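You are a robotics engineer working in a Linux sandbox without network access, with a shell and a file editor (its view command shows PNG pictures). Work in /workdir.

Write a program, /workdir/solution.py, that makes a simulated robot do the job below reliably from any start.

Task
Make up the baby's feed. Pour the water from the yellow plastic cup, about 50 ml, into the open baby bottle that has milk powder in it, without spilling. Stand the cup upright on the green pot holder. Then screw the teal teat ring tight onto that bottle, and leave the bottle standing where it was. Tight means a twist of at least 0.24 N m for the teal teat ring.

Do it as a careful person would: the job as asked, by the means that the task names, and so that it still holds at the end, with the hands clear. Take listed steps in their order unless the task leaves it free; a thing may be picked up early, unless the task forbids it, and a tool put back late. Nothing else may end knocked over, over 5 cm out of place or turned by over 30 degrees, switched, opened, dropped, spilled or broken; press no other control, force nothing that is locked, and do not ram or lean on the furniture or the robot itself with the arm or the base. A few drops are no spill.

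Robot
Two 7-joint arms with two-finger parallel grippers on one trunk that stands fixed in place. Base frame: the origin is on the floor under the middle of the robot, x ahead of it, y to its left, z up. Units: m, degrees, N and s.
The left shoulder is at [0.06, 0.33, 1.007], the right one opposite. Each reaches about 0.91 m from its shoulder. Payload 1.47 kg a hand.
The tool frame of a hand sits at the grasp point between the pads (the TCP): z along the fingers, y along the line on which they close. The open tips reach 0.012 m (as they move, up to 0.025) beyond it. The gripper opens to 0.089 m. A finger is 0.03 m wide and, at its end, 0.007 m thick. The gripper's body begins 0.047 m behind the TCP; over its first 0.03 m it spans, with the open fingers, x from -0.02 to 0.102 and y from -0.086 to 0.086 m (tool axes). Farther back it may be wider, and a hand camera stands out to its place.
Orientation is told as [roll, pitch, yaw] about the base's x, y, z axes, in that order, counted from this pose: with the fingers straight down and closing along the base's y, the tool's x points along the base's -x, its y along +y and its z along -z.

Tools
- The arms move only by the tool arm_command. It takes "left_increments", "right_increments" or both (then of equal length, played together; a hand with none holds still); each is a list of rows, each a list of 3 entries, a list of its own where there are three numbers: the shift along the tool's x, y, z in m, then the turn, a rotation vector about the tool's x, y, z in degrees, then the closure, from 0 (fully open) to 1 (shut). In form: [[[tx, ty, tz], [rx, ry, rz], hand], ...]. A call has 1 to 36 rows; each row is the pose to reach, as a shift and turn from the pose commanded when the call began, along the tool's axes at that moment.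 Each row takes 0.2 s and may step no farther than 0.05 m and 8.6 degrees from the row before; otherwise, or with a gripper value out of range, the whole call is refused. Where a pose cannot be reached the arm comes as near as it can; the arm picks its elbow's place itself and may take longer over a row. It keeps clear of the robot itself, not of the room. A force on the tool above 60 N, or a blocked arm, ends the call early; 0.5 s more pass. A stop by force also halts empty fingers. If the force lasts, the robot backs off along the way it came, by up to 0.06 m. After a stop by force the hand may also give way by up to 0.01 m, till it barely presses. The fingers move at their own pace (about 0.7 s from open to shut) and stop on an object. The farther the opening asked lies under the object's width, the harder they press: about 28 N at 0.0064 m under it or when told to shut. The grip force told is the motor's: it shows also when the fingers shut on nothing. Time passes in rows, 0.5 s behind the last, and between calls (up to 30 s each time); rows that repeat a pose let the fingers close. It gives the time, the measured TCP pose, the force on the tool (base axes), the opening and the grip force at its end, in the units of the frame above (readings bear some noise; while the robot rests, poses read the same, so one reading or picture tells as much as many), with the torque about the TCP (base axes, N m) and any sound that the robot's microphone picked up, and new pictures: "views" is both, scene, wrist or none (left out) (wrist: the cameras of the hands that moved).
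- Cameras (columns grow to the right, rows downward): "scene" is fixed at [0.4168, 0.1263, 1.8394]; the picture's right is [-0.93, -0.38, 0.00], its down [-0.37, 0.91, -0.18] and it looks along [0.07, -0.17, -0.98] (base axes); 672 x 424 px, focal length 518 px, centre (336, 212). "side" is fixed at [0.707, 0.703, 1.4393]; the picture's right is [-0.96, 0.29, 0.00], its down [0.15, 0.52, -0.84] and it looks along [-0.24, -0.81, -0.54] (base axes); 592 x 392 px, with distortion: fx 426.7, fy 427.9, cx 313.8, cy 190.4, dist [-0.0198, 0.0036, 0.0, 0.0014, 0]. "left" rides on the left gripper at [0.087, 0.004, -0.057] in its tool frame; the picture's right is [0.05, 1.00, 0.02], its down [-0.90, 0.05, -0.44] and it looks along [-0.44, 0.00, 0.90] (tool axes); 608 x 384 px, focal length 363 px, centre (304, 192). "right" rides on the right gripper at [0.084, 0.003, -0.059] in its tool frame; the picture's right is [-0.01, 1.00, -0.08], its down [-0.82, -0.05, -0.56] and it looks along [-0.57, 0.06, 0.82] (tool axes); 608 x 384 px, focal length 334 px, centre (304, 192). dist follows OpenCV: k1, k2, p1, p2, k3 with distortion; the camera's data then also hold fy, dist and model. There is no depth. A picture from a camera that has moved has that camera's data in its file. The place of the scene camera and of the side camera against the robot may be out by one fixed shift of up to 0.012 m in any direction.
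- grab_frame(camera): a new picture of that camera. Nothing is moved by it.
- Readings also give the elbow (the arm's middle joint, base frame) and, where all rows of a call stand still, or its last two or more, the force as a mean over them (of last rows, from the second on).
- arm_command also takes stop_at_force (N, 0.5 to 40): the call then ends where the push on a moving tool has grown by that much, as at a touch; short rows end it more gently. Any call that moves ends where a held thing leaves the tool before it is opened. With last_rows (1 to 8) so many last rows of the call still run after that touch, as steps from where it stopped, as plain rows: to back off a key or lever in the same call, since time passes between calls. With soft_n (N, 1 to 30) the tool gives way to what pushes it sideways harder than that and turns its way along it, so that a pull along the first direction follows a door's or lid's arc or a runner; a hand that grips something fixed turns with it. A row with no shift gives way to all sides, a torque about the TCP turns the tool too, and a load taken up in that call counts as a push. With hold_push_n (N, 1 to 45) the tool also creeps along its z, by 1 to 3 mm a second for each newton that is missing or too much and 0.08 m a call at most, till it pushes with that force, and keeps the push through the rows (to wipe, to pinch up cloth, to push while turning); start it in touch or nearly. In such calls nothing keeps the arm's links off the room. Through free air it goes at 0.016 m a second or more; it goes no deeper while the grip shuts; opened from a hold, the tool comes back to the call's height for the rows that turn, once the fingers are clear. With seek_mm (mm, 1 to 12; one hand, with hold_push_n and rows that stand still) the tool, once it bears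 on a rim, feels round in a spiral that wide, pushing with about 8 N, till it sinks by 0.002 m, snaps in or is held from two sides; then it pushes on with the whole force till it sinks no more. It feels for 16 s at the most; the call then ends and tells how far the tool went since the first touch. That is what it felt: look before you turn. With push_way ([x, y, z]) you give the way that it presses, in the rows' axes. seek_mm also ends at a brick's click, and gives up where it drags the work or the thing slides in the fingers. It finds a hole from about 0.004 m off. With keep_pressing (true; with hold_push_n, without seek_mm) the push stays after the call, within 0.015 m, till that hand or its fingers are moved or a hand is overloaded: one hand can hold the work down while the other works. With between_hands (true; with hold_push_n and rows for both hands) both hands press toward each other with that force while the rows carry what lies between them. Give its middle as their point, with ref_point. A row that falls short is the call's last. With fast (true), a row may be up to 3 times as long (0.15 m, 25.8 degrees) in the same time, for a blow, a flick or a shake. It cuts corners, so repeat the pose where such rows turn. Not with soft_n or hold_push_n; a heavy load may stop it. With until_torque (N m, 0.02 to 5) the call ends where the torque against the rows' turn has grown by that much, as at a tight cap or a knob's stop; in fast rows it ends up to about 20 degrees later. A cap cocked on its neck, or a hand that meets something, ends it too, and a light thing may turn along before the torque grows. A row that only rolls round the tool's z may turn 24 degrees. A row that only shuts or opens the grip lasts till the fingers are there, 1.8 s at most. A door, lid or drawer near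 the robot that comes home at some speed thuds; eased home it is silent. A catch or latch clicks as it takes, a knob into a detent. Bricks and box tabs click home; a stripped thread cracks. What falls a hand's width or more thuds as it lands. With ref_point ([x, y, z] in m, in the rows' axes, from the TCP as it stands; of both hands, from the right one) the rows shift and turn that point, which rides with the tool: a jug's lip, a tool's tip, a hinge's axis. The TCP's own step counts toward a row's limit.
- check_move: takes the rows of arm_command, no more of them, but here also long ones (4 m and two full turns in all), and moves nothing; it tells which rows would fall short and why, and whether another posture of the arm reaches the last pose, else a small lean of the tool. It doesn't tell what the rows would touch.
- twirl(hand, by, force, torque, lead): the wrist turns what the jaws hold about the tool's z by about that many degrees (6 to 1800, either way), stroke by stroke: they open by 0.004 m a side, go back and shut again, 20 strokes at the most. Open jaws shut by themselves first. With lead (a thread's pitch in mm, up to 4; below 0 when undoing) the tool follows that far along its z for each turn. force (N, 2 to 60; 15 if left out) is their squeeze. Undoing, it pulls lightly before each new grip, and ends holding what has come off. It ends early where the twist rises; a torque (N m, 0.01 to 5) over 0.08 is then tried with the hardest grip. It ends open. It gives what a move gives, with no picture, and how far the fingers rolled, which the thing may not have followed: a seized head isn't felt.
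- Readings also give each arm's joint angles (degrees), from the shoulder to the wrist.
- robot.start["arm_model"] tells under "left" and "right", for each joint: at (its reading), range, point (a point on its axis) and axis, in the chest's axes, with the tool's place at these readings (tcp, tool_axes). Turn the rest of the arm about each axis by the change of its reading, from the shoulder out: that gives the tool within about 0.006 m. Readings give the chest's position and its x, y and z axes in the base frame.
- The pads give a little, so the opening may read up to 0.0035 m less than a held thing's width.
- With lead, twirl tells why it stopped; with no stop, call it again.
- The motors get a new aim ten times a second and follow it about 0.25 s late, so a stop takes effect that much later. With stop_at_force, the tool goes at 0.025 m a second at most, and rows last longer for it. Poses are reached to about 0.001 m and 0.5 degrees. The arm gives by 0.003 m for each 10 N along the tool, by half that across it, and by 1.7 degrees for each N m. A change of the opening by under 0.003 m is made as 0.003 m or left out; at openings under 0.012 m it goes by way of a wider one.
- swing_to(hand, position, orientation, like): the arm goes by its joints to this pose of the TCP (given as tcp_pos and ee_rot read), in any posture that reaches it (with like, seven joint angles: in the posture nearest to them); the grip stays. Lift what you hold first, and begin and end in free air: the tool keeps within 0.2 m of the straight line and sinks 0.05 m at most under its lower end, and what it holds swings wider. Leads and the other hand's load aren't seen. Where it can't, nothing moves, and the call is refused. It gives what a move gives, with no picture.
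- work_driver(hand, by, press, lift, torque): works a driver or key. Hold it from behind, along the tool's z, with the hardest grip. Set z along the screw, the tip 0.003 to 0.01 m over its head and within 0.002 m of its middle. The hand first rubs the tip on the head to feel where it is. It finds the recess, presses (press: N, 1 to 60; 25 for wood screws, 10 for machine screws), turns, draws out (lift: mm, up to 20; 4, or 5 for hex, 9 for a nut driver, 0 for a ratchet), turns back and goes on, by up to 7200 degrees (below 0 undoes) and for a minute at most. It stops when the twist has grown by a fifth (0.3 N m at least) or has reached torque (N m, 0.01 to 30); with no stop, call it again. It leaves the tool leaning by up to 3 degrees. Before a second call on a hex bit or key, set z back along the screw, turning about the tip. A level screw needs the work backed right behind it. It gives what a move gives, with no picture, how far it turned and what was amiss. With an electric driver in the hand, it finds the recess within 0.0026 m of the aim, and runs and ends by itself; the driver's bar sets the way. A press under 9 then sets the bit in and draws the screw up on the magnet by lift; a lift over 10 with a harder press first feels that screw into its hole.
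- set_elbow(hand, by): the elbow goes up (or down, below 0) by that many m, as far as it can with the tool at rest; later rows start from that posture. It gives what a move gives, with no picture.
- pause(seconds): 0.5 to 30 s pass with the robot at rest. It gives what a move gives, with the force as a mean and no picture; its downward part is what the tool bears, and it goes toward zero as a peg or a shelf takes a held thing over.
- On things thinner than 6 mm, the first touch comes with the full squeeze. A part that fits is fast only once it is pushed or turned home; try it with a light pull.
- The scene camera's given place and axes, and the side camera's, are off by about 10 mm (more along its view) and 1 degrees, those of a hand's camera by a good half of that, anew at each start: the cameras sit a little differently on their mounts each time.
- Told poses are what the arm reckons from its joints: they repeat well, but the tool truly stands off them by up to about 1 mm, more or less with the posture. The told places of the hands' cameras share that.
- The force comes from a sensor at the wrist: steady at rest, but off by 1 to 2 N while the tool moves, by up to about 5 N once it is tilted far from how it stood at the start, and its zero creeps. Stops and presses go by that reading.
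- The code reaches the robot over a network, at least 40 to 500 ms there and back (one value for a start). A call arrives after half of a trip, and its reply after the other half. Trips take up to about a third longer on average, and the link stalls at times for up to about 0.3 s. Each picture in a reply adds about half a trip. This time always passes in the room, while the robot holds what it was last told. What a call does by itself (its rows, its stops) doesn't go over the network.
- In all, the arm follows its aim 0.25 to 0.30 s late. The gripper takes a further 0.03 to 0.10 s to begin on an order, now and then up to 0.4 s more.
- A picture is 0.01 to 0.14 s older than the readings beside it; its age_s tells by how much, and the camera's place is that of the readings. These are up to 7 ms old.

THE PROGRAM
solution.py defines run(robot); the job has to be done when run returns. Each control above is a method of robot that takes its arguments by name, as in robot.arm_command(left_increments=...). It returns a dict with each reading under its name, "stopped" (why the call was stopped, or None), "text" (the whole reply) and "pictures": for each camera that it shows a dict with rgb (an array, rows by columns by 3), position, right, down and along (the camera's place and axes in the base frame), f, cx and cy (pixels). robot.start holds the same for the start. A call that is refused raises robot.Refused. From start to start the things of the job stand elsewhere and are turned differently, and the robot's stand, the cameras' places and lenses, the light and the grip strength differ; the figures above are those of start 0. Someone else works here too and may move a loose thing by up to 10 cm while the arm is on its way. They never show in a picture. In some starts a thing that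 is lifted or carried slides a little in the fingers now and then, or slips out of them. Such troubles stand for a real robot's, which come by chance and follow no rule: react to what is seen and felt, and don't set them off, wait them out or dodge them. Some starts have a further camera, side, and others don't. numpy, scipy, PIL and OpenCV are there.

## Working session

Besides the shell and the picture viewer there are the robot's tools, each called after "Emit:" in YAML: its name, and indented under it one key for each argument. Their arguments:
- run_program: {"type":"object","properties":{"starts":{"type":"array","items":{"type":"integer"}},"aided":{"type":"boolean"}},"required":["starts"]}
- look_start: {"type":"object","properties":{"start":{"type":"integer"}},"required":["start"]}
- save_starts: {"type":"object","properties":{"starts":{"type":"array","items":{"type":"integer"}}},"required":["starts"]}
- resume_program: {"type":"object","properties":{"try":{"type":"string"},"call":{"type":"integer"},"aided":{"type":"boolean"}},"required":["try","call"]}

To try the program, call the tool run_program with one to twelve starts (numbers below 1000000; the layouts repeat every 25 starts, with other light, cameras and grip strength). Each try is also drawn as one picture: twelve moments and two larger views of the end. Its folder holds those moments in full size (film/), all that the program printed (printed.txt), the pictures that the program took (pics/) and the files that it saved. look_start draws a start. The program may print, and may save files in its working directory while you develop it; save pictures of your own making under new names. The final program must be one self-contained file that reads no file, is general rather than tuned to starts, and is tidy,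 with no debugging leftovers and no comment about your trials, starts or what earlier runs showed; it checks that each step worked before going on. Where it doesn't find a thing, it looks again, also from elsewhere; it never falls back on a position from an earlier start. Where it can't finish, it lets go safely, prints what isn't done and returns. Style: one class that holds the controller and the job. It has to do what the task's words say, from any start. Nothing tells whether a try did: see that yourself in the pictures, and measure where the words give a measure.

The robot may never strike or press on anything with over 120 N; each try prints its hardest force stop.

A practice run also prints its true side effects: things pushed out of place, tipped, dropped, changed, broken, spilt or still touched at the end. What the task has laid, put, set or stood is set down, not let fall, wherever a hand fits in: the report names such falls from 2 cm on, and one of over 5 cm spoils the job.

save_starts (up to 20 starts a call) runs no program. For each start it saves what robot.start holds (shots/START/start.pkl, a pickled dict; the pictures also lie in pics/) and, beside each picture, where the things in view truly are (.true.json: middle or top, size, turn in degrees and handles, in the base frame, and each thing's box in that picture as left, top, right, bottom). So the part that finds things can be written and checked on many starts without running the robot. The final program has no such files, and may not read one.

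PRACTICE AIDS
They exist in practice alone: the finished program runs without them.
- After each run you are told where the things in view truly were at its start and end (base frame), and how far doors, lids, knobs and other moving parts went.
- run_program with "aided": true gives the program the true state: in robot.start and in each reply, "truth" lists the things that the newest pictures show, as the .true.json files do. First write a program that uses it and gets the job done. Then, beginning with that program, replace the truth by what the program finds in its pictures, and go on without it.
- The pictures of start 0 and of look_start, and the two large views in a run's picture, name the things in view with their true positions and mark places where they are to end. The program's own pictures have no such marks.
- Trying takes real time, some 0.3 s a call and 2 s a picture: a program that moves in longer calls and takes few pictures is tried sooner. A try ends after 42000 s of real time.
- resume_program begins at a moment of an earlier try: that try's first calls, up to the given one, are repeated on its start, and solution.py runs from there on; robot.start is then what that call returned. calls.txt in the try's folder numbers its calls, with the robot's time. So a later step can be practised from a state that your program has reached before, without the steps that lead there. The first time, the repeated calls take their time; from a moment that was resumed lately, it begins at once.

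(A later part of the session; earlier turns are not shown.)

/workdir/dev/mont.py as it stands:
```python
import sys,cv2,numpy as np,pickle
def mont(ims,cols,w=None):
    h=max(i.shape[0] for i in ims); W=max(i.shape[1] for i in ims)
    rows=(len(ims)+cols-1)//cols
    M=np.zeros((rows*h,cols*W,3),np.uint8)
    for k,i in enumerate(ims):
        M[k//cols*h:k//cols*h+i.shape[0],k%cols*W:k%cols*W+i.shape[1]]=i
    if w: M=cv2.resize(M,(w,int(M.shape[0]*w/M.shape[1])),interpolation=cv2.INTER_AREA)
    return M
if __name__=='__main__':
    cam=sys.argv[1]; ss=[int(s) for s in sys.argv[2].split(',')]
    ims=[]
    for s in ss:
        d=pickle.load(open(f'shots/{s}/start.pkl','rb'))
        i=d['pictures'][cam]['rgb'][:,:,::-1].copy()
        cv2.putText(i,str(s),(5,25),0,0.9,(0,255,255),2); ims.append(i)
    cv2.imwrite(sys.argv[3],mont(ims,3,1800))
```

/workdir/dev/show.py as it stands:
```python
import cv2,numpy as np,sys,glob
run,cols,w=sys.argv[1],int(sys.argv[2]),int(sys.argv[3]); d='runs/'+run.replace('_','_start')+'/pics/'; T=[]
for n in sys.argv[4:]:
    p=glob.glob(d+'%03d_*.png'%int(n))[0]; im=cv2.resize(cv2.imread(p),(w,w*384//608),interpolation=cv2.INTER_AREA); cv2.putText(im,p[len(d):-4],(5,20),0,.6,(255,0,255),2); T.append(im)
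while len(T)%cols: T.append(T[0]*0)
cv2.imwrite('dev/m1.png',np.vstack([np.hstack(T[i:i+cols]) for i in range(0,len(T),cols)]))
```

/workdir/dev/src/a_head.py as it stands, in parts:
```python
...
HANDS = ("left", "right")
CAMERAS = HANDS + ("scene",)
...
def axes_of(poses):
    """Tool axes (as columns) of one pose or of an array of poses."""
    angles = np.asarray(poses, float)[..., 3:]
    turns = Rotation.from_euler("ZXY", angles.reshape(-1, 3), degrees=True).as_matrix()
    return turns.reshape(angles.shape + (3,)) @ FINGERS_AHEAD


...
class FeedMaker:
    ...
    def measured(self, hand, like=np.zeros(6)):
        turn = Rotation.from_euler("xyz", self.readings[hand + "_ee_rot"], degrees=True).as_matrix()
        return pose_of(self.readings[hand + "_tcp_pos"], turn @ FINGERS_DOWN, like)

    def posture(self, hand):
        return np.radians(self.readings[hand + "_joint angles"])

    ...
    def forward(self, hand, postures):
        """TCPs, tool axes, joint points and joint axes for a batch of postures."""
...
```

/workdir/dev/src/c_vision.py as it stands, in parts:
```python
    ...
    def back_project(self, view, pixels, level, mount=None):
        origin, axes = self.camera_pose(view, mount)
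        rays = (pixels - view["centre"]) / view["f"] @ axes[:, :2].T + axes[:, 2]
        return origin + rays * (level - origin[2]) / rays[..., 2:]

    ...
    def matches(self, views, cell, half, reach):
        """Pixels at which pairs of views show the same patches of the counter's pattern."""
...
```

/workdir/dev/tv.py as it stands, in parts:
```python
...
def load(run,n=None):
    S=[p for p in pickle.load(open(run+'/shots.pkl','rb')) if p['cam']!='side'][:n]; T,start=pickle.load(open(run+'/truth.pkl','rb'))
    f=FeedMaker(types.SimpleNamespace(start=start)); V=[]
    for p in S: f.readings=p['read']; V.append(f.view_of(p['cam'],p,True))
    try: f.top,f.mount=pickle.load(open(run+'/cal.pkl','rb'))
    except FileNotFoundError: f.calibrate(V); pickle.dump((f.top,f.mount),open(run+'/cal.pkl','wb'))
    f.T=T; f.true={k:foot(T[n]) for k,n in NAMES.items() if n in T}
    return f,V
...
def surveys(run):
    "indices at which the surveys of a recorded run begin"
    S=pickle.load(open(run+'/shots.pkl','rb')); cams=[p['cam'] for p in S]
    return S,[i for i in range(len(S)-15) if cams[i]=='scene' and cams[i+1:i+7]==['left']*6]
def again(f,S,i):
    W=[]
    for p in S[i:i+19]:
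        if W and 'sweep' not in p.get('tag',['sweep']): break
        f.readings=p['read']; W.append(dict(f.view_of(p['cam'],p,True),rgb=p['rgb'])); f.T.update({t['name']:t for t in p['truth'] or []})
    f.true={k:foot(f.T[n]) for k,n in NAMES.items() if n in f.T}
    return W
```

```bash
cd /workdir && cat > dev/t9.py <<'EOF'
import sys; sys.path.insert(0,'dev')
from tv import *
def report(f,V,S):
    M=list(f.matches(V,.003,12,8)); idx={id(v):i for i,v in enumerate(V)}; R={i:[] for i in range(len(V))}
    for a,ia,b,ib in M:
        d=(f.back_project(a,ia,f.top)-f.back_project(b,ib,f.top))[:,:2]; R[idx[id(a)]].append(d); R[idx[id(b)]].append(-d)
    for i,(v,p) in enumerate(zip(V,S)):
        d=np.vstack(R[i]) if R[i] else np.zeros((1,2)); m=np.median(d,0); s=''
        if v['camera'] in HANDS:
            f.readings=p['read']; P=f.measured(v['camera']); s=(v['origin']-P[:3])@axes_of(P)*1e3
        print('  ',i,v['camera'],'n%d'%len(d),m*1e3,'spread %.1f'%(1e3*np.median(np.linalg.norm(d-m,axis=1))),'age',p.get('age_s'),'cam in tool of last reading',s)
for run in sys.argv[1:]:
    f,V=load(run,19); S,I=surveys(run); print(run); report(f,V,S)
EOF
python dev/t9.py runs/039_start5022; sed -n 3,9p runs/039_start5022/calls.txt; sed -n 3,9p runs/039_start5018/calls.txt
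```

```text
runs/039_start5022
   0 scene n549 [-0.1  0.1] spread 0.8 age 0.039 cam in tool of last reading 
   1 left n279 [-0.1 -1. ] spread 0.5 age 0.021 cam in tool of last reading [ 89.7   3.1 -59.3]
   2 left n591 [0.3 0. ] spread 0.9 age 0.048 cam in tool of last reading [ 89.3   2.7 -59.1]
   3 left n514 [-0.2 -0.4] spread 0.6 age 0.025 cam in tool of last reading [ 89.4   3.3 -59.4]
   4 left n863 [-0.1  0.2] spread 0.6 age 0.025 cam in tool of last reading [ 89.9   3.7 -59.4]
   5 left n917 [-0.1  0.4] spread 0.7 age 0.048 cam in tool of last reading [ 89.5   3.6 -58.8]
   6 left n258 [-0.1  0.4] spread 0.8 age 0.042 cam in tool of last reading [ 89.7   3.  -59.5]
   7 left n584 [-0.3  0.5] spread 0.7 age 0.032 cam in tool of last reading [ 89.7   3.6 -59.5]
   8 left n695 [-0.2  0.4] spread 0.8 age 0.025 cam in tool of last reading [ 89.5   3.4 -59.3]
   9 left n422 [-0.1 -1.8] spread 0.9 age 0.048 cam in tool of last reading [ 89.5   3.4 -59.4]
   10 right n111 [-0.1 -1. ] spread 2.3 age 0.041 cam in tool of last reading [ 85.6   2.9 -59.2]
   11 right n349 [ 0.2 -0.5] spread 1.8 age 0.022 cam in tool of last reading [ 86.2   3.2 -58.9]
   12 right n298 [-0.3 -3.9] spread 1.2 age 0.045 cam in tool of last reading [ 86.4   2.6 -58.6]
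   13 right n652 [ 0.1 -0.3] spread 0.9 age 0.022 cam in tool of last reading [ 86.3   3.2 -58.6]
   14 right n551 [1.3 0.4] spread 1.7 age 0.015 cam in tool of last reading [ 86.    3.1 -58. ]
   15 right n128 [-3.3  1.4] spread 1.2 age 0.038 cam in tool of last reading [ 86.    3.2 -58.5]
   16 right n335 [ 0.1 -0.6] spread 0.9 age 0.032 cam in tool of last reading [ 85.8   3.  -58.2]
   17 right n502 [ 4.  -0.6] spread 3.7 age 0.028 cam in tool of last reading [ 86.2   3.3 -58.7]
   18 right n300 [ 5.6 -5.5] spread 1.1 age 0.032 cam in tool of last reading [ 86.    3.4 -58.3]
3 7.4 s grab_frame
4 9.4 s swing_to
5 9.6 s grab_frame
6 11.1 s swing_to
7 11.2 s grab_frame
8 13.5 s swing_to
9 13.7 s grab_frame
3 7.0 s grab_frame
4 9.7 s swing_to
5 9.7 s grab_frame
6 11.2 s swing_to
7 11.3 s grab_frame
8 14.3 s swing_to
9 14.4 s grab_frame
```

```bash
cd /workdir && cat > dev/t10.py <<'EOF'
import sys; sys.path.insert(0,'dev')
from tv import *
run=sys.argv[1]; f,V=load(run,19); f.top=.85; f.mount={c:np.zeros(6) for c in CAMERAS}
def gaps(values,matches):
    level, mount = values[0], dict(zip(CAMERAS, values[1:].reshape(3, 6)))
    return [(f.back_project(a, in_a, level, mount) - f.back_project(b, in_b, level, mount))[:,:2] for a, in_a, b, in_b in matches]
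def dis(values,matches,spread): return np.r_[np.vstack(gaps(values,matches)).ravel(), values[1:] * spread / 0.02]
for cell, half, reach, spread in ((0.003, 12, 16, 0.004),)+((0.0015, 16, 5, 0.0005),)*4:
    t=time.time(); M=list(f.matches(V,cell,half,reach)); t1=time.time()
    r=least_squares(dis,np.hstack([f.top]+[f.mount[c] for c in CAMERAS]),args=(M,spread),loss='cauchy',f_scale=spread,max_nfev=25); f.top,f.mount=r.x[0],dict(zip(CAMERAS,r.x[1:].reshape(3,6)))
    R={}
    for (a,_,b,_),g in zip(M,gaps(r.x,M)): R.setdefault(a['camera'][0]+b['camera'][0],[]).append(np.linalg.norm(g,axis=1))
    print('%.1fs %.1fs nfev %d top %.4f'%(t1-t,time.time()-t1,r.nfev,f.top),*['%s %s'%(k[0],v*1e3) for k,v in f.mount.items()]); print('  ',*['%s n%d med%.2f'%(k,len(np.hstack(v)),1e3*np.median(np.hstack(v))) for k,v in R.items()])
idx={id(v):i for i,v in enumerate(V)}; A=np.full((19,19),np.nan)
for (a,_,b,_),g in zip(M,gaps(r.x,M)):
    if len(g)>5: A[idx[id(a)],idx[id(b)]]=A[idx[id(b)],idx[id(a)]]=np.median(np.linalg.norm(g,axis=1))*1e3
print(np.nanmedian(A,1))
EOF
python dev/t10.py runs/039_start5022; python dev/show.py 039_5022 3 608 30 32 34 37 40 42 45 47 50
```

```text
0.5s 1.5s nfev 16 top 0.8447 l [-5.1 -5.1 -1.7 -3.6 -8.   1.7] r [ 0.2  7.4 20.7 11.2 -5.2 -0. ] s [ -6.9  -0.5 -14.1  -9.9  -1.9 -17.9]
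   sl n229 med1.32 sr n237 med2.15 ll n1470 med1.69 lr n1855 med2.56 rr n717 med2.27
2.5s 2.2s nfev 17 top 0.8436 l [-5.1 -2.8  0.4 -0.9 -7.6  3.1] r [-0.3 12.9 22.7 18.3 -4.9 -0.1] s [ -6.3  -0.7 -12.6 -10.4  -1.  -16.9]
   sl n362 med0.65 sr n480 med2.87 ll n1851 med0.92 lr n2393 med2.36 rr n909 med4.13
2.6s 3.3s nfev 25 top 0.8437 l [-5.1 -2.6  0.5 -0.7 -7.6  3.1] r [-0.4 12.8 22.5 17.9 -5.2 -0.2] s [ -5.7  -1.  -12.4 -10.8  -1.4 -16.6]
   sl n360 med0.58 sr n435 med2.47 ll n1826 med0.85 lr n2131 med2.04 rr n822 med3.86
2.5s 3.1s nfev 25 top 0.8437 l [-5.1 -2.6  0.5 -0.7 -7.6  3.1] r [-0.4 12.6 22.4 17.6 -5.3 -0.2] s [ -5.9  -1.1 -12.4 -10.8  -1.2 -16.7]
   sl n360 med0.55 sr n428 med2.35 ll n1825 med0.84 lr n2134 med2.02 rr n808 med3.81
2.4s 1.2s nfev 9 top 0.8438 l [-5.1 -2.6  0.5 -0.7 -7.6  3.1] r [-0.4 12.6 22.4 17.7 -5.3 -0.2] s [ -5.9  -1.  -12.4 -10.7  -1.1 -16.7]
   sl n359 med0.55 sr n429 med2.37 ll n1821 med0.84 lr n2131 med2.02 rr n808 med3.80
[1.5 1.2 1.2 0.9 1.2 1.1 2.  1.4 1.6 2.  2.8 2.  4.4 1.1 2.1 3.5 1.2 4.2 8.1]Traceback (most recent call last):
  File "/workdir/dev/show.py", line 4, in <module>
    p=glob.glob(d+'%03d_*.png'%int(n))[0]; im=cv2.resize(cv2.imread(p),(w,w*384//608),interpolation=cv2.INTER_AREA); cv2.putText(im,p[len(d):-4],(5,20),0,.6,(255,0,255),2); T.append(im)
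      ~~~~~~~~~~~~~~~~~~~~~~~~~~~~~~~~^^^
IndexError: list index out of range
```

View /workdir/dev/m1.png

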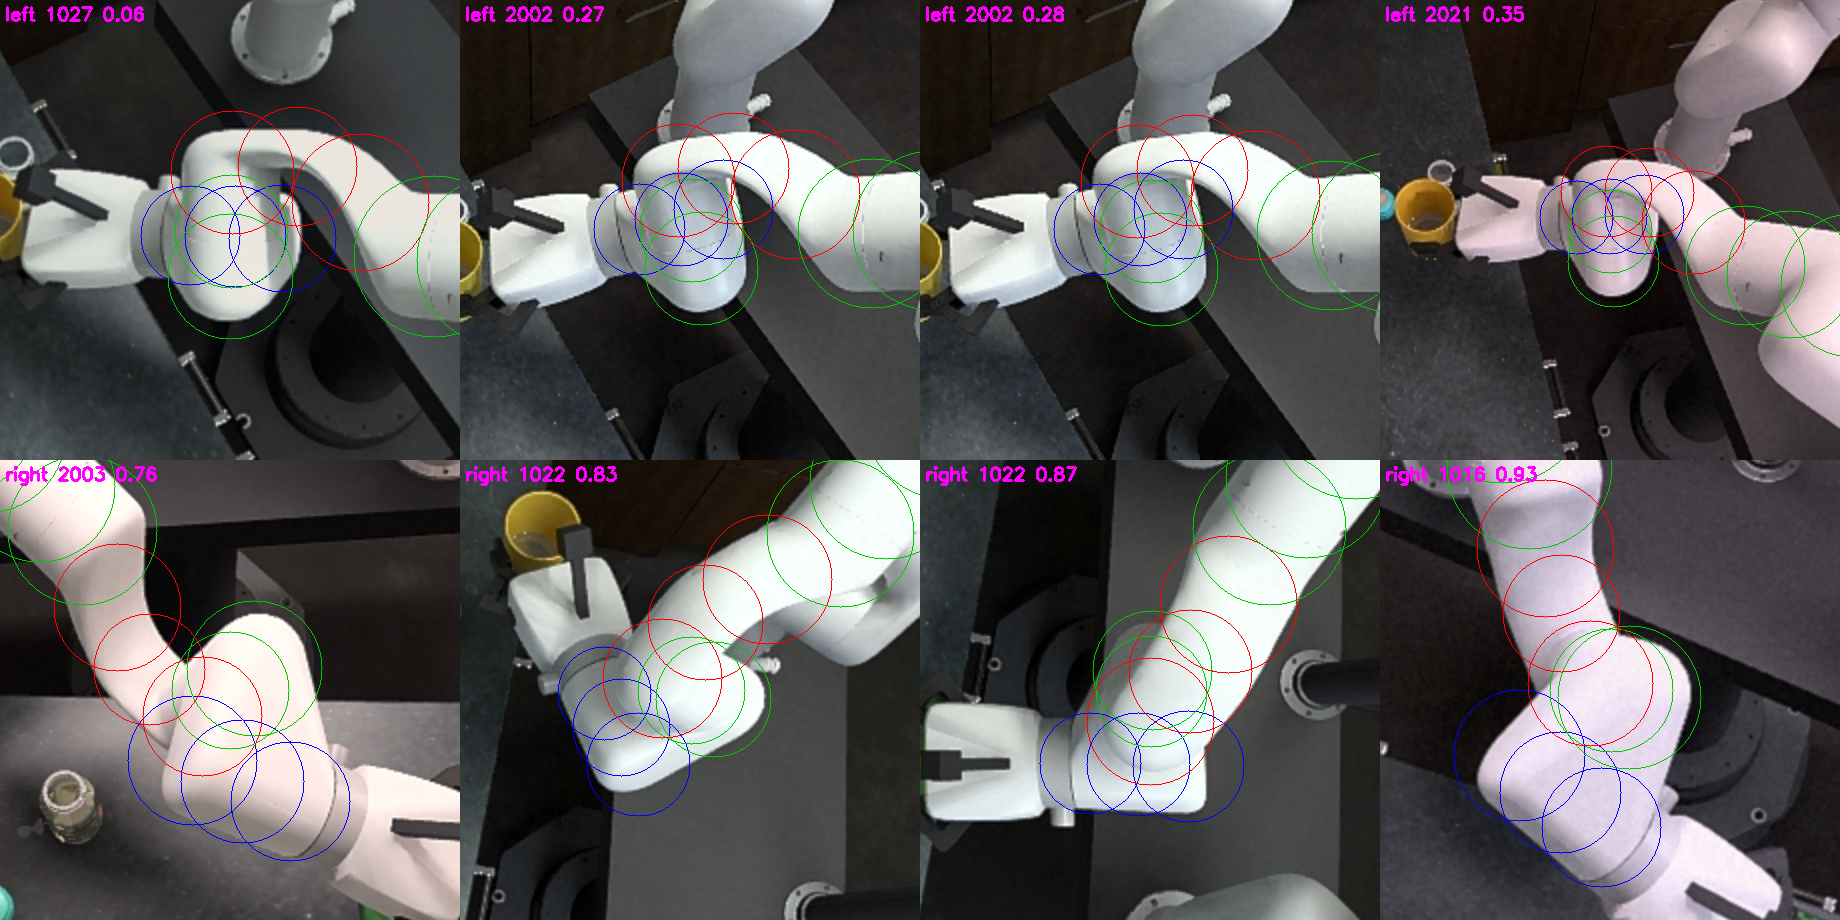

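```bash
cd /workdir && cat > dev/t10.py <<'EOF'
import sys; sys.path.insert(0,'dev')
from tv import *
def study(f,V,S):
    for v,p in zip(V,S):
        if v['camera'] in HANDS:
            f.readings=p['read']; tcp,_,P,A=f.forward(v['camera'],f.posture(v['camera'])); v['A']=A[0]; v['L']=np.cross(A[0],v['origin']-P[0]); v['Lt']=np.cross(A[0],tcp[0]-P[0])
        else: v['A']=v['L']=v['Lt']=np.zeros((7,3))
    idx={id(v):i for i,v in enumerate(V)}; M=list(f.matches(V,.0015,16,8))
    I=np.hstack([[[idx[id(a)]]*len(p),[idx[id(b)]]*len(p)] for a,p,b,q in M]); X=np.concatenate([[(p-a['centre'])/a['f'],(q-b['centre'])/b['f']] for a,p,b,q in M],1)
    C=np.array([CAMERAS.index(v['camera']) for v in V]); O,R,A,L,Lt=(np.array([v[k] for v in V]) for k in('origin','axes','A','L','Lt'))
    def gaps(x):
        m=x[1:].reshape(3,15)[C]; o=O+np.einsum('vij,vj->vi',R,m[:,:3])+np.einsum('vj,vji->vi',m[:,8:],L)
        r=Rotation.from_rotvec(np.einsum('vj,vji->vi',m[:,8:],A)).as_matrix()@R@Rotation.from_rotvec(m[:,3:6]).as_matrix()
        u=X*(1+m[I,6]+m[I,7]*(X**2).sum(-1))[...,None]; ray=np.einsum('snij,snj->sni',r[I],np.concatenate([u,np.ones(u.shape[:2]+(1,))],-1))
        P=o[I]+ray*((x[0]-o[I][...,2])/ray[...,2])[...,None]; return (P[0]-P[1])[:,:2]
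    for name,pri in(('mount',[.02]*6+[0]*9),('lens',[.02]*8+[0]*7),('joints',[.02]*6+[0,0]+[.004]*6+[0]),('both',[.02]*8+[.004]*6+[0])):
        pr=np.r_[1,pri,pri,pri[:8],[0]*7]; on=pr>0; x=np.hstack([f.top]+[np.r_[f.mount[c],[0]*9] for c in CAMERAS])
        def res(y,s): x[on]=y; return np.r_[gaps(x).ravel(),y[1:]*s/pr[on][1:]]
        for s in(.002,.0005): x[on]=least_squares(res,x[on].copy(),args=(s,),loss='cauchy',f_scale=s,max_nfev=20).x
        g=np.linalg.norm(gaps(x),axis=1)*1e3; m=x[1:].reshape(3,15)
        print('  %-6s top %.4f'%(name,x[0]),'ll %.2f lr %.2f rr %.2f'%tuple(np.median(g[(C[I[0]]==a)&(C[I[1]]==b)]) for a,b in((0,0),(0,1),(1,1))),'L',m[0][np.array(pri)>0]*1e3,'R',m[1][np.array(pri)>0]*1e3,'tcp err %.1f'%(1e3*np.linalg.norm(np.einsum('vj,vji->vi',m[C][:,8:],Lt),axis=1).max()),flush=True)
for run in sys.argv[1:]:
    f,V=load(run,19); S,I=surveys(run); print(run,f.true.get('jar',[0]*3)[2]); study(f,V,S)
    if len(I)>1: W=again(f,S,I[1]); study(f,W,S[I[1]:])
EOF
python dev/t10.py runs/039_start5022 runs/035_start2007 runs/039_start5018
```

```text
runs/039_start5022 0.845
  mount  top 0.8436 ll 0.94 lr 2.47 rr 4.08 L [-5.  -2.8  0.4 -0.9 -7.6  3.1] R [-0.5 12.8 22.7 18.1 -4.5 -0.1] tcp err 0.0
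  lens   top 0.8441 ll 0.89 lr 1.44 rr 3.54 L [-4.9 -2.2  3.8  0.3 -7.9  3.   7.9 -2.5] R [  0.3   7.7  -3.6   8.   -6.9   0.5 -46.3   2.4] tcp err 0.0
  joints top 0.8447 ll 0.38 lr 0.25 rr 0.22 L [-5.8 -1.9 -0.   0.9 -6.5  1.2  0.3 -1.3  0.7  2.5 -2.  -4. ] R [-0.   1.9 15.8  1.7 -4.2 -2.2 -0.8  2.4 -2.3  0.8  4.6  0.2] tcp err 2.3
  both   top 0.8451 ll 0.34 lr 0.23 rr 0.22 L [-5.8 -2.1 -1.7  0.6 -6.5  1.1 -3.  -0.3  0.5 -1.3  0.7  1.6 -2.1 -3.4] R [-0.   1.9 15.1  1.6 -4.2 -2.3 -1.3 -0.1 -0.9  2.5 -2.3 -0.   4.6  0.8] tcp err 2.2
  mount  top 0.8436 ll 0.64 lr 4.08 rr 1.87 L [-5.2 -2.5  1.1 -0.6 -7.2  2.9] R [-0.1  4.1 19.2  7.  -3.7 -1.8] tcp err 0.0
  lens   top 0.8444 ll 0.55 lr 1.24 rr 3.96 L [-5.  -1.9  4.1  0.4 -7.6  2.7  7.2 -1.4] R [  0.2   7.6  -2.7   8.   -7.9   0.2 -44.6   1.2] tcp err 0.0
  joints top 0.8449 ll 0.24 lr 0.22 rr 0.24 L [-6.  -1.9  0.   0.9 -6.2  0.7  0.3 -1.7  0.9  3.  -2.1 -4.1] R [-0.1  2.  15.8  1.8 -4.  -1.6  0.6  3.8 -2.8 -1.2  4.3  1.3] tcp err 2.4
  both   top 0.8453 ll 0.23 lr 0.20 rr 0.22 L [-6.  -2.  -1.1  0.6 -6.2  0.6 -2.  -0.1  0.4 -1.6  0.9  2.3 -2.2 -3.6] R [ 0.   1.9 14.4  1.3 -4.2 -1.6 -2.9  0.3  0.6  3.8 -2.7 -2.1  4.2  1.9] tcp err 2.0
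runs/035_start2007 0.847
  mount  top 0.8460 ll 1.74 lr 0.77 rr 0.74 L [ 7.8 -0.7 12.8 -1.8  2.3  5. ] R [-1.5 -1.7  2.7 11.6 -1.7  4.1] tcp err 0.0
  lens   top 0.8462 ll 1.23 lr 0.75 rr 0.68 L [  7.8   2.5   1.8   4.3   2.2   5.2 -21.3   1.5] R [-1.7 -2.9  7.5  9.6 -1.3  4.2 11.1 -2.8] tcp err 0.0
  joints top 0.8478 ll 0.18 lr 0.22 rr 0.29 L [ 6.9 -1.7 10.3 -0.   2.1  3.2  1.8 -0.7  0.2  0.9 -0.8  0.6] R [-0.3 -2.7  1.8  9.8 -3.6  5.5 -1.2  0.2  1.8 -2.4 -1.8  0. ] tcp err 1.3
  both   top 0.8478 ll 0.18 lr 0.22 rr 0.29 L [ 6.9 -1.8 10.1 -0.1  2.1  3.2 -0.6  0.3  1.9 -0.6  0.2  0.8 -0.8  0.6] R [-0.3 -2.7  2.1  9.7 -3.6  5.5  0.5  0.1 -1.3  0.2  1.8 -2.3 -1.8  0. ] tcp err 1.3
  mount  top 0.8482 ll 0.39 lr 0.61 rr 1.68 L [ 7.5 -1.1 10.3  0.7  1.7  5.4] R [-1.5 -3.2 -0.1 12.  -1.3  4.8] tcp err 0.0
  lens   top 0.8464 ll 1.47 lr 0.79 rr 0.67 L [  7.8   2.6   2.2   4.6   2.4   6.2 -20.7   2.2] R [-1.8 -3.   7.3  9.1 -1.3  4.6 10.9 -1.5] tcp err 0.0
  joints top 0.8475 ll 0.23 lr 0.24 rr 0.33 L [ 7.5 -1.5 10.1  0.3  1.4  4.2  1.7  0.5  0.   0.4 -0.2  0.1] R [-0.1 -2.9  2.1  9.3 -4.   6.1 -0.7 -1.8  1.1  0.4 -2.2 -1.4] tcp err 1.4
  both   top 0.8475 ll 0.23 lr 0.24 rr 0.33 L [ 7.5 -1.5 10.1  0.3  1.4  4.2 -0.2  0.1  1.7  0.6  0.   0.4 -0.3  0.1] R [-0.1 -2.9  2.   9.3 -4.   6.1 -0.1  0.2 -0.7 -1.8  1.1  0.4 -2.3 -1.4] tcp err 1.4
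runs/039_start5018 0.842
  mount  top 0.8399 ll 0.56 lr 0.84 rr 0.66 L [-0.3  3.4  7.5  4.  16.9 15.5] R [ 3.6 -9.   2.6  0.4 -2.9 -5.9] tcp err 0.0
  lens   top 0.8400 ll 0.56 lr 0.79 rr 0.69 L [-0.4  3.2  7.4  3.8 17.  15.5 -0.2  0.5] R [ 3.5 -9.   4.5  0.6 -2.8 -5.9  4.5 -1.8] tcp err 0.0
  joints top 0.8406 ll 0.33 lr 0.33 rr 0.39 L [-0.7  2.3  6.4  3.  17.4 15.4 -1.  -0.3  0.8  0.4  0.4 -1.3] R [ 4.  -9.4  1.6  0.4 -3.7 -5.2  0.5 -1.2 -1.1  2.2 -1.2 -3.4] tcp err 0.8
  both   top 0.8413 ll 0.26 lr 0.30 rr 0.38 L [-1.   1.8  3.5  2.  17.7 15.3 -5.4 -0.6 -0.6 -1.3  0.8 -0.7  0.4 -0.2] R [ 4.2 -9.5 -0.8 -0.  -4.  -5.1 -4.6  0.2  0.5 -1.  -1.1  0.4 -1.3 -2.2] tcp err 1.3
  mount  top 0.8401 ll 0.44 lr 0.63 rr 0.57 L [-0.2  2.8  7.3  3.2 17.1 15.9] R [ 3.8 -9.3  2.7 -0.8 -3.1 -5.4] tcp err 0.0
  lens   top 0.8401 ll 0.48 lr 0.60 rr 0.58 L [-0.2  2.7  6.5  3.  17.  15.8 -1.8  1. ] R [ 3.7 -9.1  4.4 -0.4 -2.9 -5.5  3.9 -1.5] tcp err 0.0
  joints top 0.8405 ll 0.35 lr 0.30 rr 0.24 L [-0.3  2.2  6.9  2.6 17.  15.4 -0.3 -1.  -0.1  0.9  0.3 -0.8] R [ 4.1 -9.6  1.8 -0.6 -3.6 -4.3  2.1 -0.6 -1.2  1.2 -1.3 -2.2] tcp err 0.7
  both   top 0.8408 ll 0.28 lr 0.27 rr 0.23 L [-0.7  1.9  4.8  2.1 17.3 15.  -4.4  0.1  0.2 -1.4 -0.1  0.3 -0.  -0.2] R [ 4.3 -9.8 -0.  -1.1 -3.8 -4.3 -3.2 -0.3  2.  -0.4 -1.2  0.4 -1.3 -1.8] tcp err 1.0
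```

```bash
cd /workdir; python - <<'EOF'
import re
t=open('/tmp/sol_037.py').read()
for n in 'find_neck seat regrip_ring turn_ring screw bring_near make_handy plan_shift best_grasp free_spots handier_spot'.split():
    print(re.search(r'^    def %s\(.*?(?=^    (?:def |@|# --)|^\S|\Z)'%n,t,re.S|re.M).group(0),end='')
EOF
```

```text
    def find_neck(self, hand, heading):
        """The held bottle's foot in all three axes, from its lip as both hands' cameras show it past the ring."""
        load, near = self.held[hand], self.place["bottle"]
        self.measure_ring(hand)
        self.move(hand, [standing_pose(load, near + RING_HOVER * UP, heading)], 0.05)
        views = [self.look(side) for side in HANDS]
        for view in views:
            view["clear"] *= 1 - self.covered(view, self.circles(PAINTED["ring"], foot_of(self.aim[hand], load)))
        fits = [self.fit_bottle(views, near + rise * UP, 0.005) for rise in np.linspace(-0.002, 0.003, 11)]
        return max(fits + [(near, 0.45)], key=lambda fit: fit[1])[0]

    def seat(self, hand):
        """Lower the ring over the neck till it rests on the thread, feeling for it where it lands on the lip."""
        def height():
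            return foot_of(self.aim[hand], load)[2] - self.top

        load, heading = self.held[hand], self.aim[hand][3]
        foot = self.find_neck(hand, heading)
        for offset in (0, -0.003, 0.003):
            over = standing_pose(load, foot + offset * along(heading) + (LIP_HEIGHT + 0.012) * UP, heading)
            self.move(hand, [over], 0.05)
            self.touch_down(hand, over[2] - 0.012, beyond=0.016)
            touched = height()
            if touched > RING_SEATED + 0.0035:
                self.follow(hand, [self.aim[hand]] * 3, hold_push_n=TOUCH_FORCE, seek_mm=5)
                self.aim[hand] = self.measured(hand)
            sunk = touched - height() > 0.005
            self.measure_ring(hand)
            if height() < RING_SEATED + 0.0045 + 0.003 * sunk and abs(load.dip - over[5]) < 6:
                self.place["ring"] = np.r_[(foot_of(self.aim[hand], load) + foot)[:2] / 2, self.top + height()]
                self.astride[hand], self.capped = self.held.pop(hand).name, True
                return
            self.move(hand, [shifted(self.aim[hand], 0.02 * UP)], 0.05)
            self.measure_ring(hand)
        raise RuntimeError("the ring does not go down over the neck")

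    def regrip_ring(self, hand, heading):
        """Let the ring go, turn the hand to a heading and take the ring again. Gives the twist read without it."""
        self.grip(hand, RING_LOOSE)
        pose = np.r_[self.place["ring"] + STROKE_HEIGHT * UP, heading, 0, 90]
        self.move(hand, [pose], spin=40)
        slack = self.twist(hand)
        if distance(self.measured(hand), pose) > 0.0015:  # a pose read under load is not the one commanded
            self.aim[hand] = self.measured(hand)
            self.move(hand, [pose])
        self.squeeze(hand, "ring")
        return slack

    def turn_ring(self, hand, angle, step, **options):
        """Turn the ring down its thread, or up by an angle below zero. True if it resisted as the options ask."""
        start = self.aim[hand]
        sinking = THREAD_LEAD / 360 * (angle < 0 or self.place["ring"][2] > self.top + RING_HOME)
        end = start - angle * np.array([0, 0, sinking, 1, 0, 0])
        resisted = self.follow(hand, np.linspace(start, end, round(abs(angle) / step) + 1)[1:], **options)
        turned = wrap(start[3] - self.aim[hand][3])
        self.ring_turn += turned
        self.place["ring"] = self.place["ring"] - turned * sinking * UP
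        return resisted

    def screw(self, hand, heading):
        """Turn the ring down, stroke by stroke, till it resists with the wanted twist."""
        straining = 0
        while not self.tight:
            if self.ring_turn > MOST_TURN:
                raise RuntimeError("the ring does not come tight")
            slack, stroke_end = self.regrip_ring(hand, heading + STROKE / 2), self.ring_turn + STROKE
            resisted = self.turn_ring(hand, STROKE, 5, until_torque=LEAST_TORQUE)
            while resisted and self.ring_turn < stroke_end + 3 and not self.tight:
                self.turn_ring(hand, 3, 1.5)
                twist = self.twist(hand) - slack
                straining = straining + 3 if twist > LEAST_TORQUE else 0
                if twist > TIGHT_TORQUE and self.ring_turn < LEAST_TURN:
                    self.unscrew(hand, heading)
                    raise RuntimeError("the ring jammed high on the thread")
                self.tight = self.ring_turn >= LEAST_TURN and (twist > TIGHT_TORQUE or straining > 30)
        del self.place["ring"]
        print(f"The ring is tight at {twist:.2f} N m after {self.ring_turn:.0f} degrees.")

    def bring_near(self, name):
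        """Stand a thing upright on a free and handy spot. If the bottle is in the way, that is shifted first."""
        def cost_at(bottle):
            spot = self.first([spot for spot in self.free_spots(name) if distance(spot, bottle) > 0.12], "make room")
            return self.cost_if(lambda: self.plan_shift(name, spot), bottle=bottle)

        spot = self.handier_spot(name, lambda spot: 0, np.inf)
        if spot is None:
            self.shift("bottle", self.first([self.handier_spot("bottle", cost_at, np.inf)], "get at the " + name))
            spot = self.handier_spot(name, lambda spot: 0, np.inf)
        self.shift(name, self.first([spot], "move the " + name))

    def make_handy(self, pouring, capping):
        """Bring the bottle to where the hands can work on it, unless they can where it is. True if they now can."""
        def cost_at(spot):
            cup = self.place["mat" if pouring else "cup"]
            cost = self.cost_if(self.plan_capping, bottle=spot, cup=cup) if capping else 0
            return cost + (self.cost_if(self.plan_pouring, bottle=spot) if pouring and np.isfinite(cost) else 0)

        cost_now = cost_at(self.place["bottle"])
        spot = self.handier_spot("bottle", cost_at, cost_now)
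        if spot is not None:
            self.shift("bottle", spot)
        return spot is not None or np.isfinite(cost_now)

    def plan_shift(self, name, foot):
        return self.best_grasp(name, [foot], lambda grasp: self.ways_to_stand(
            grasp.hand, grasp.path[-1], grasp.posture, grasp.load, foot), 20)

    def best_grasp(self, name, goals, sequel, tries):
        hands = [hand for hand in HANDS if self.polar(hand, [self.place[name], *goals])[1].max() < REACH]
        ways = [way for hand in hands for way in self.best(self.ways_to_grasp(hand, name, GRIPS[name]), sequel, tries)]
        return min(ways, key=lambda way: way.cost, default=None)

    def free_spots(self, name):
        """Places on the bare counter with room for a thing, first those that are roomy, near it and handy."""
        spots = self.grid(CELL, self.top)[::4, ::4][self.from_edge[::4, ::4] > 0.06]
        room = self.room(spots, [name])
        near, far = np.sort([self.polar(hand, spots)[1] for hand in HANDS], 0)
        costs = (distance(spots, self.place[name]) - 4 * np.minimum(room, 0.11)
                 + 3 * np.maximum([near - 0.6, far - 0.72, 0.55 - far], 0).sum(0))
        costs[room < 0.055] = np.inf
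        while np.isfinite(costs.min()):
            spot = spots[costs.argmin()]
            yield spot
            costs[distance(spots, spot) < 0.06] = np.inf

    def handier_spot(self, name, cost_at, cost_now):
        """A spot to which it pays to shift a thing, by cost_at(spot), or None."""
        chosen, lowest = None, cost_now - SHIFT_COST
        for spot in itertools.islice(self.free_spots(name), 8):
            if lowest < EASY_COST:
                break
            cost = cost_at(spot)
            if cost < lowest:
                cost += self.cost_if(lambda: self.plan_shift(name, spot)) / 2
            if cost < lowest:
                chosen, lowest = spot, cost - 1
        return chosen
```

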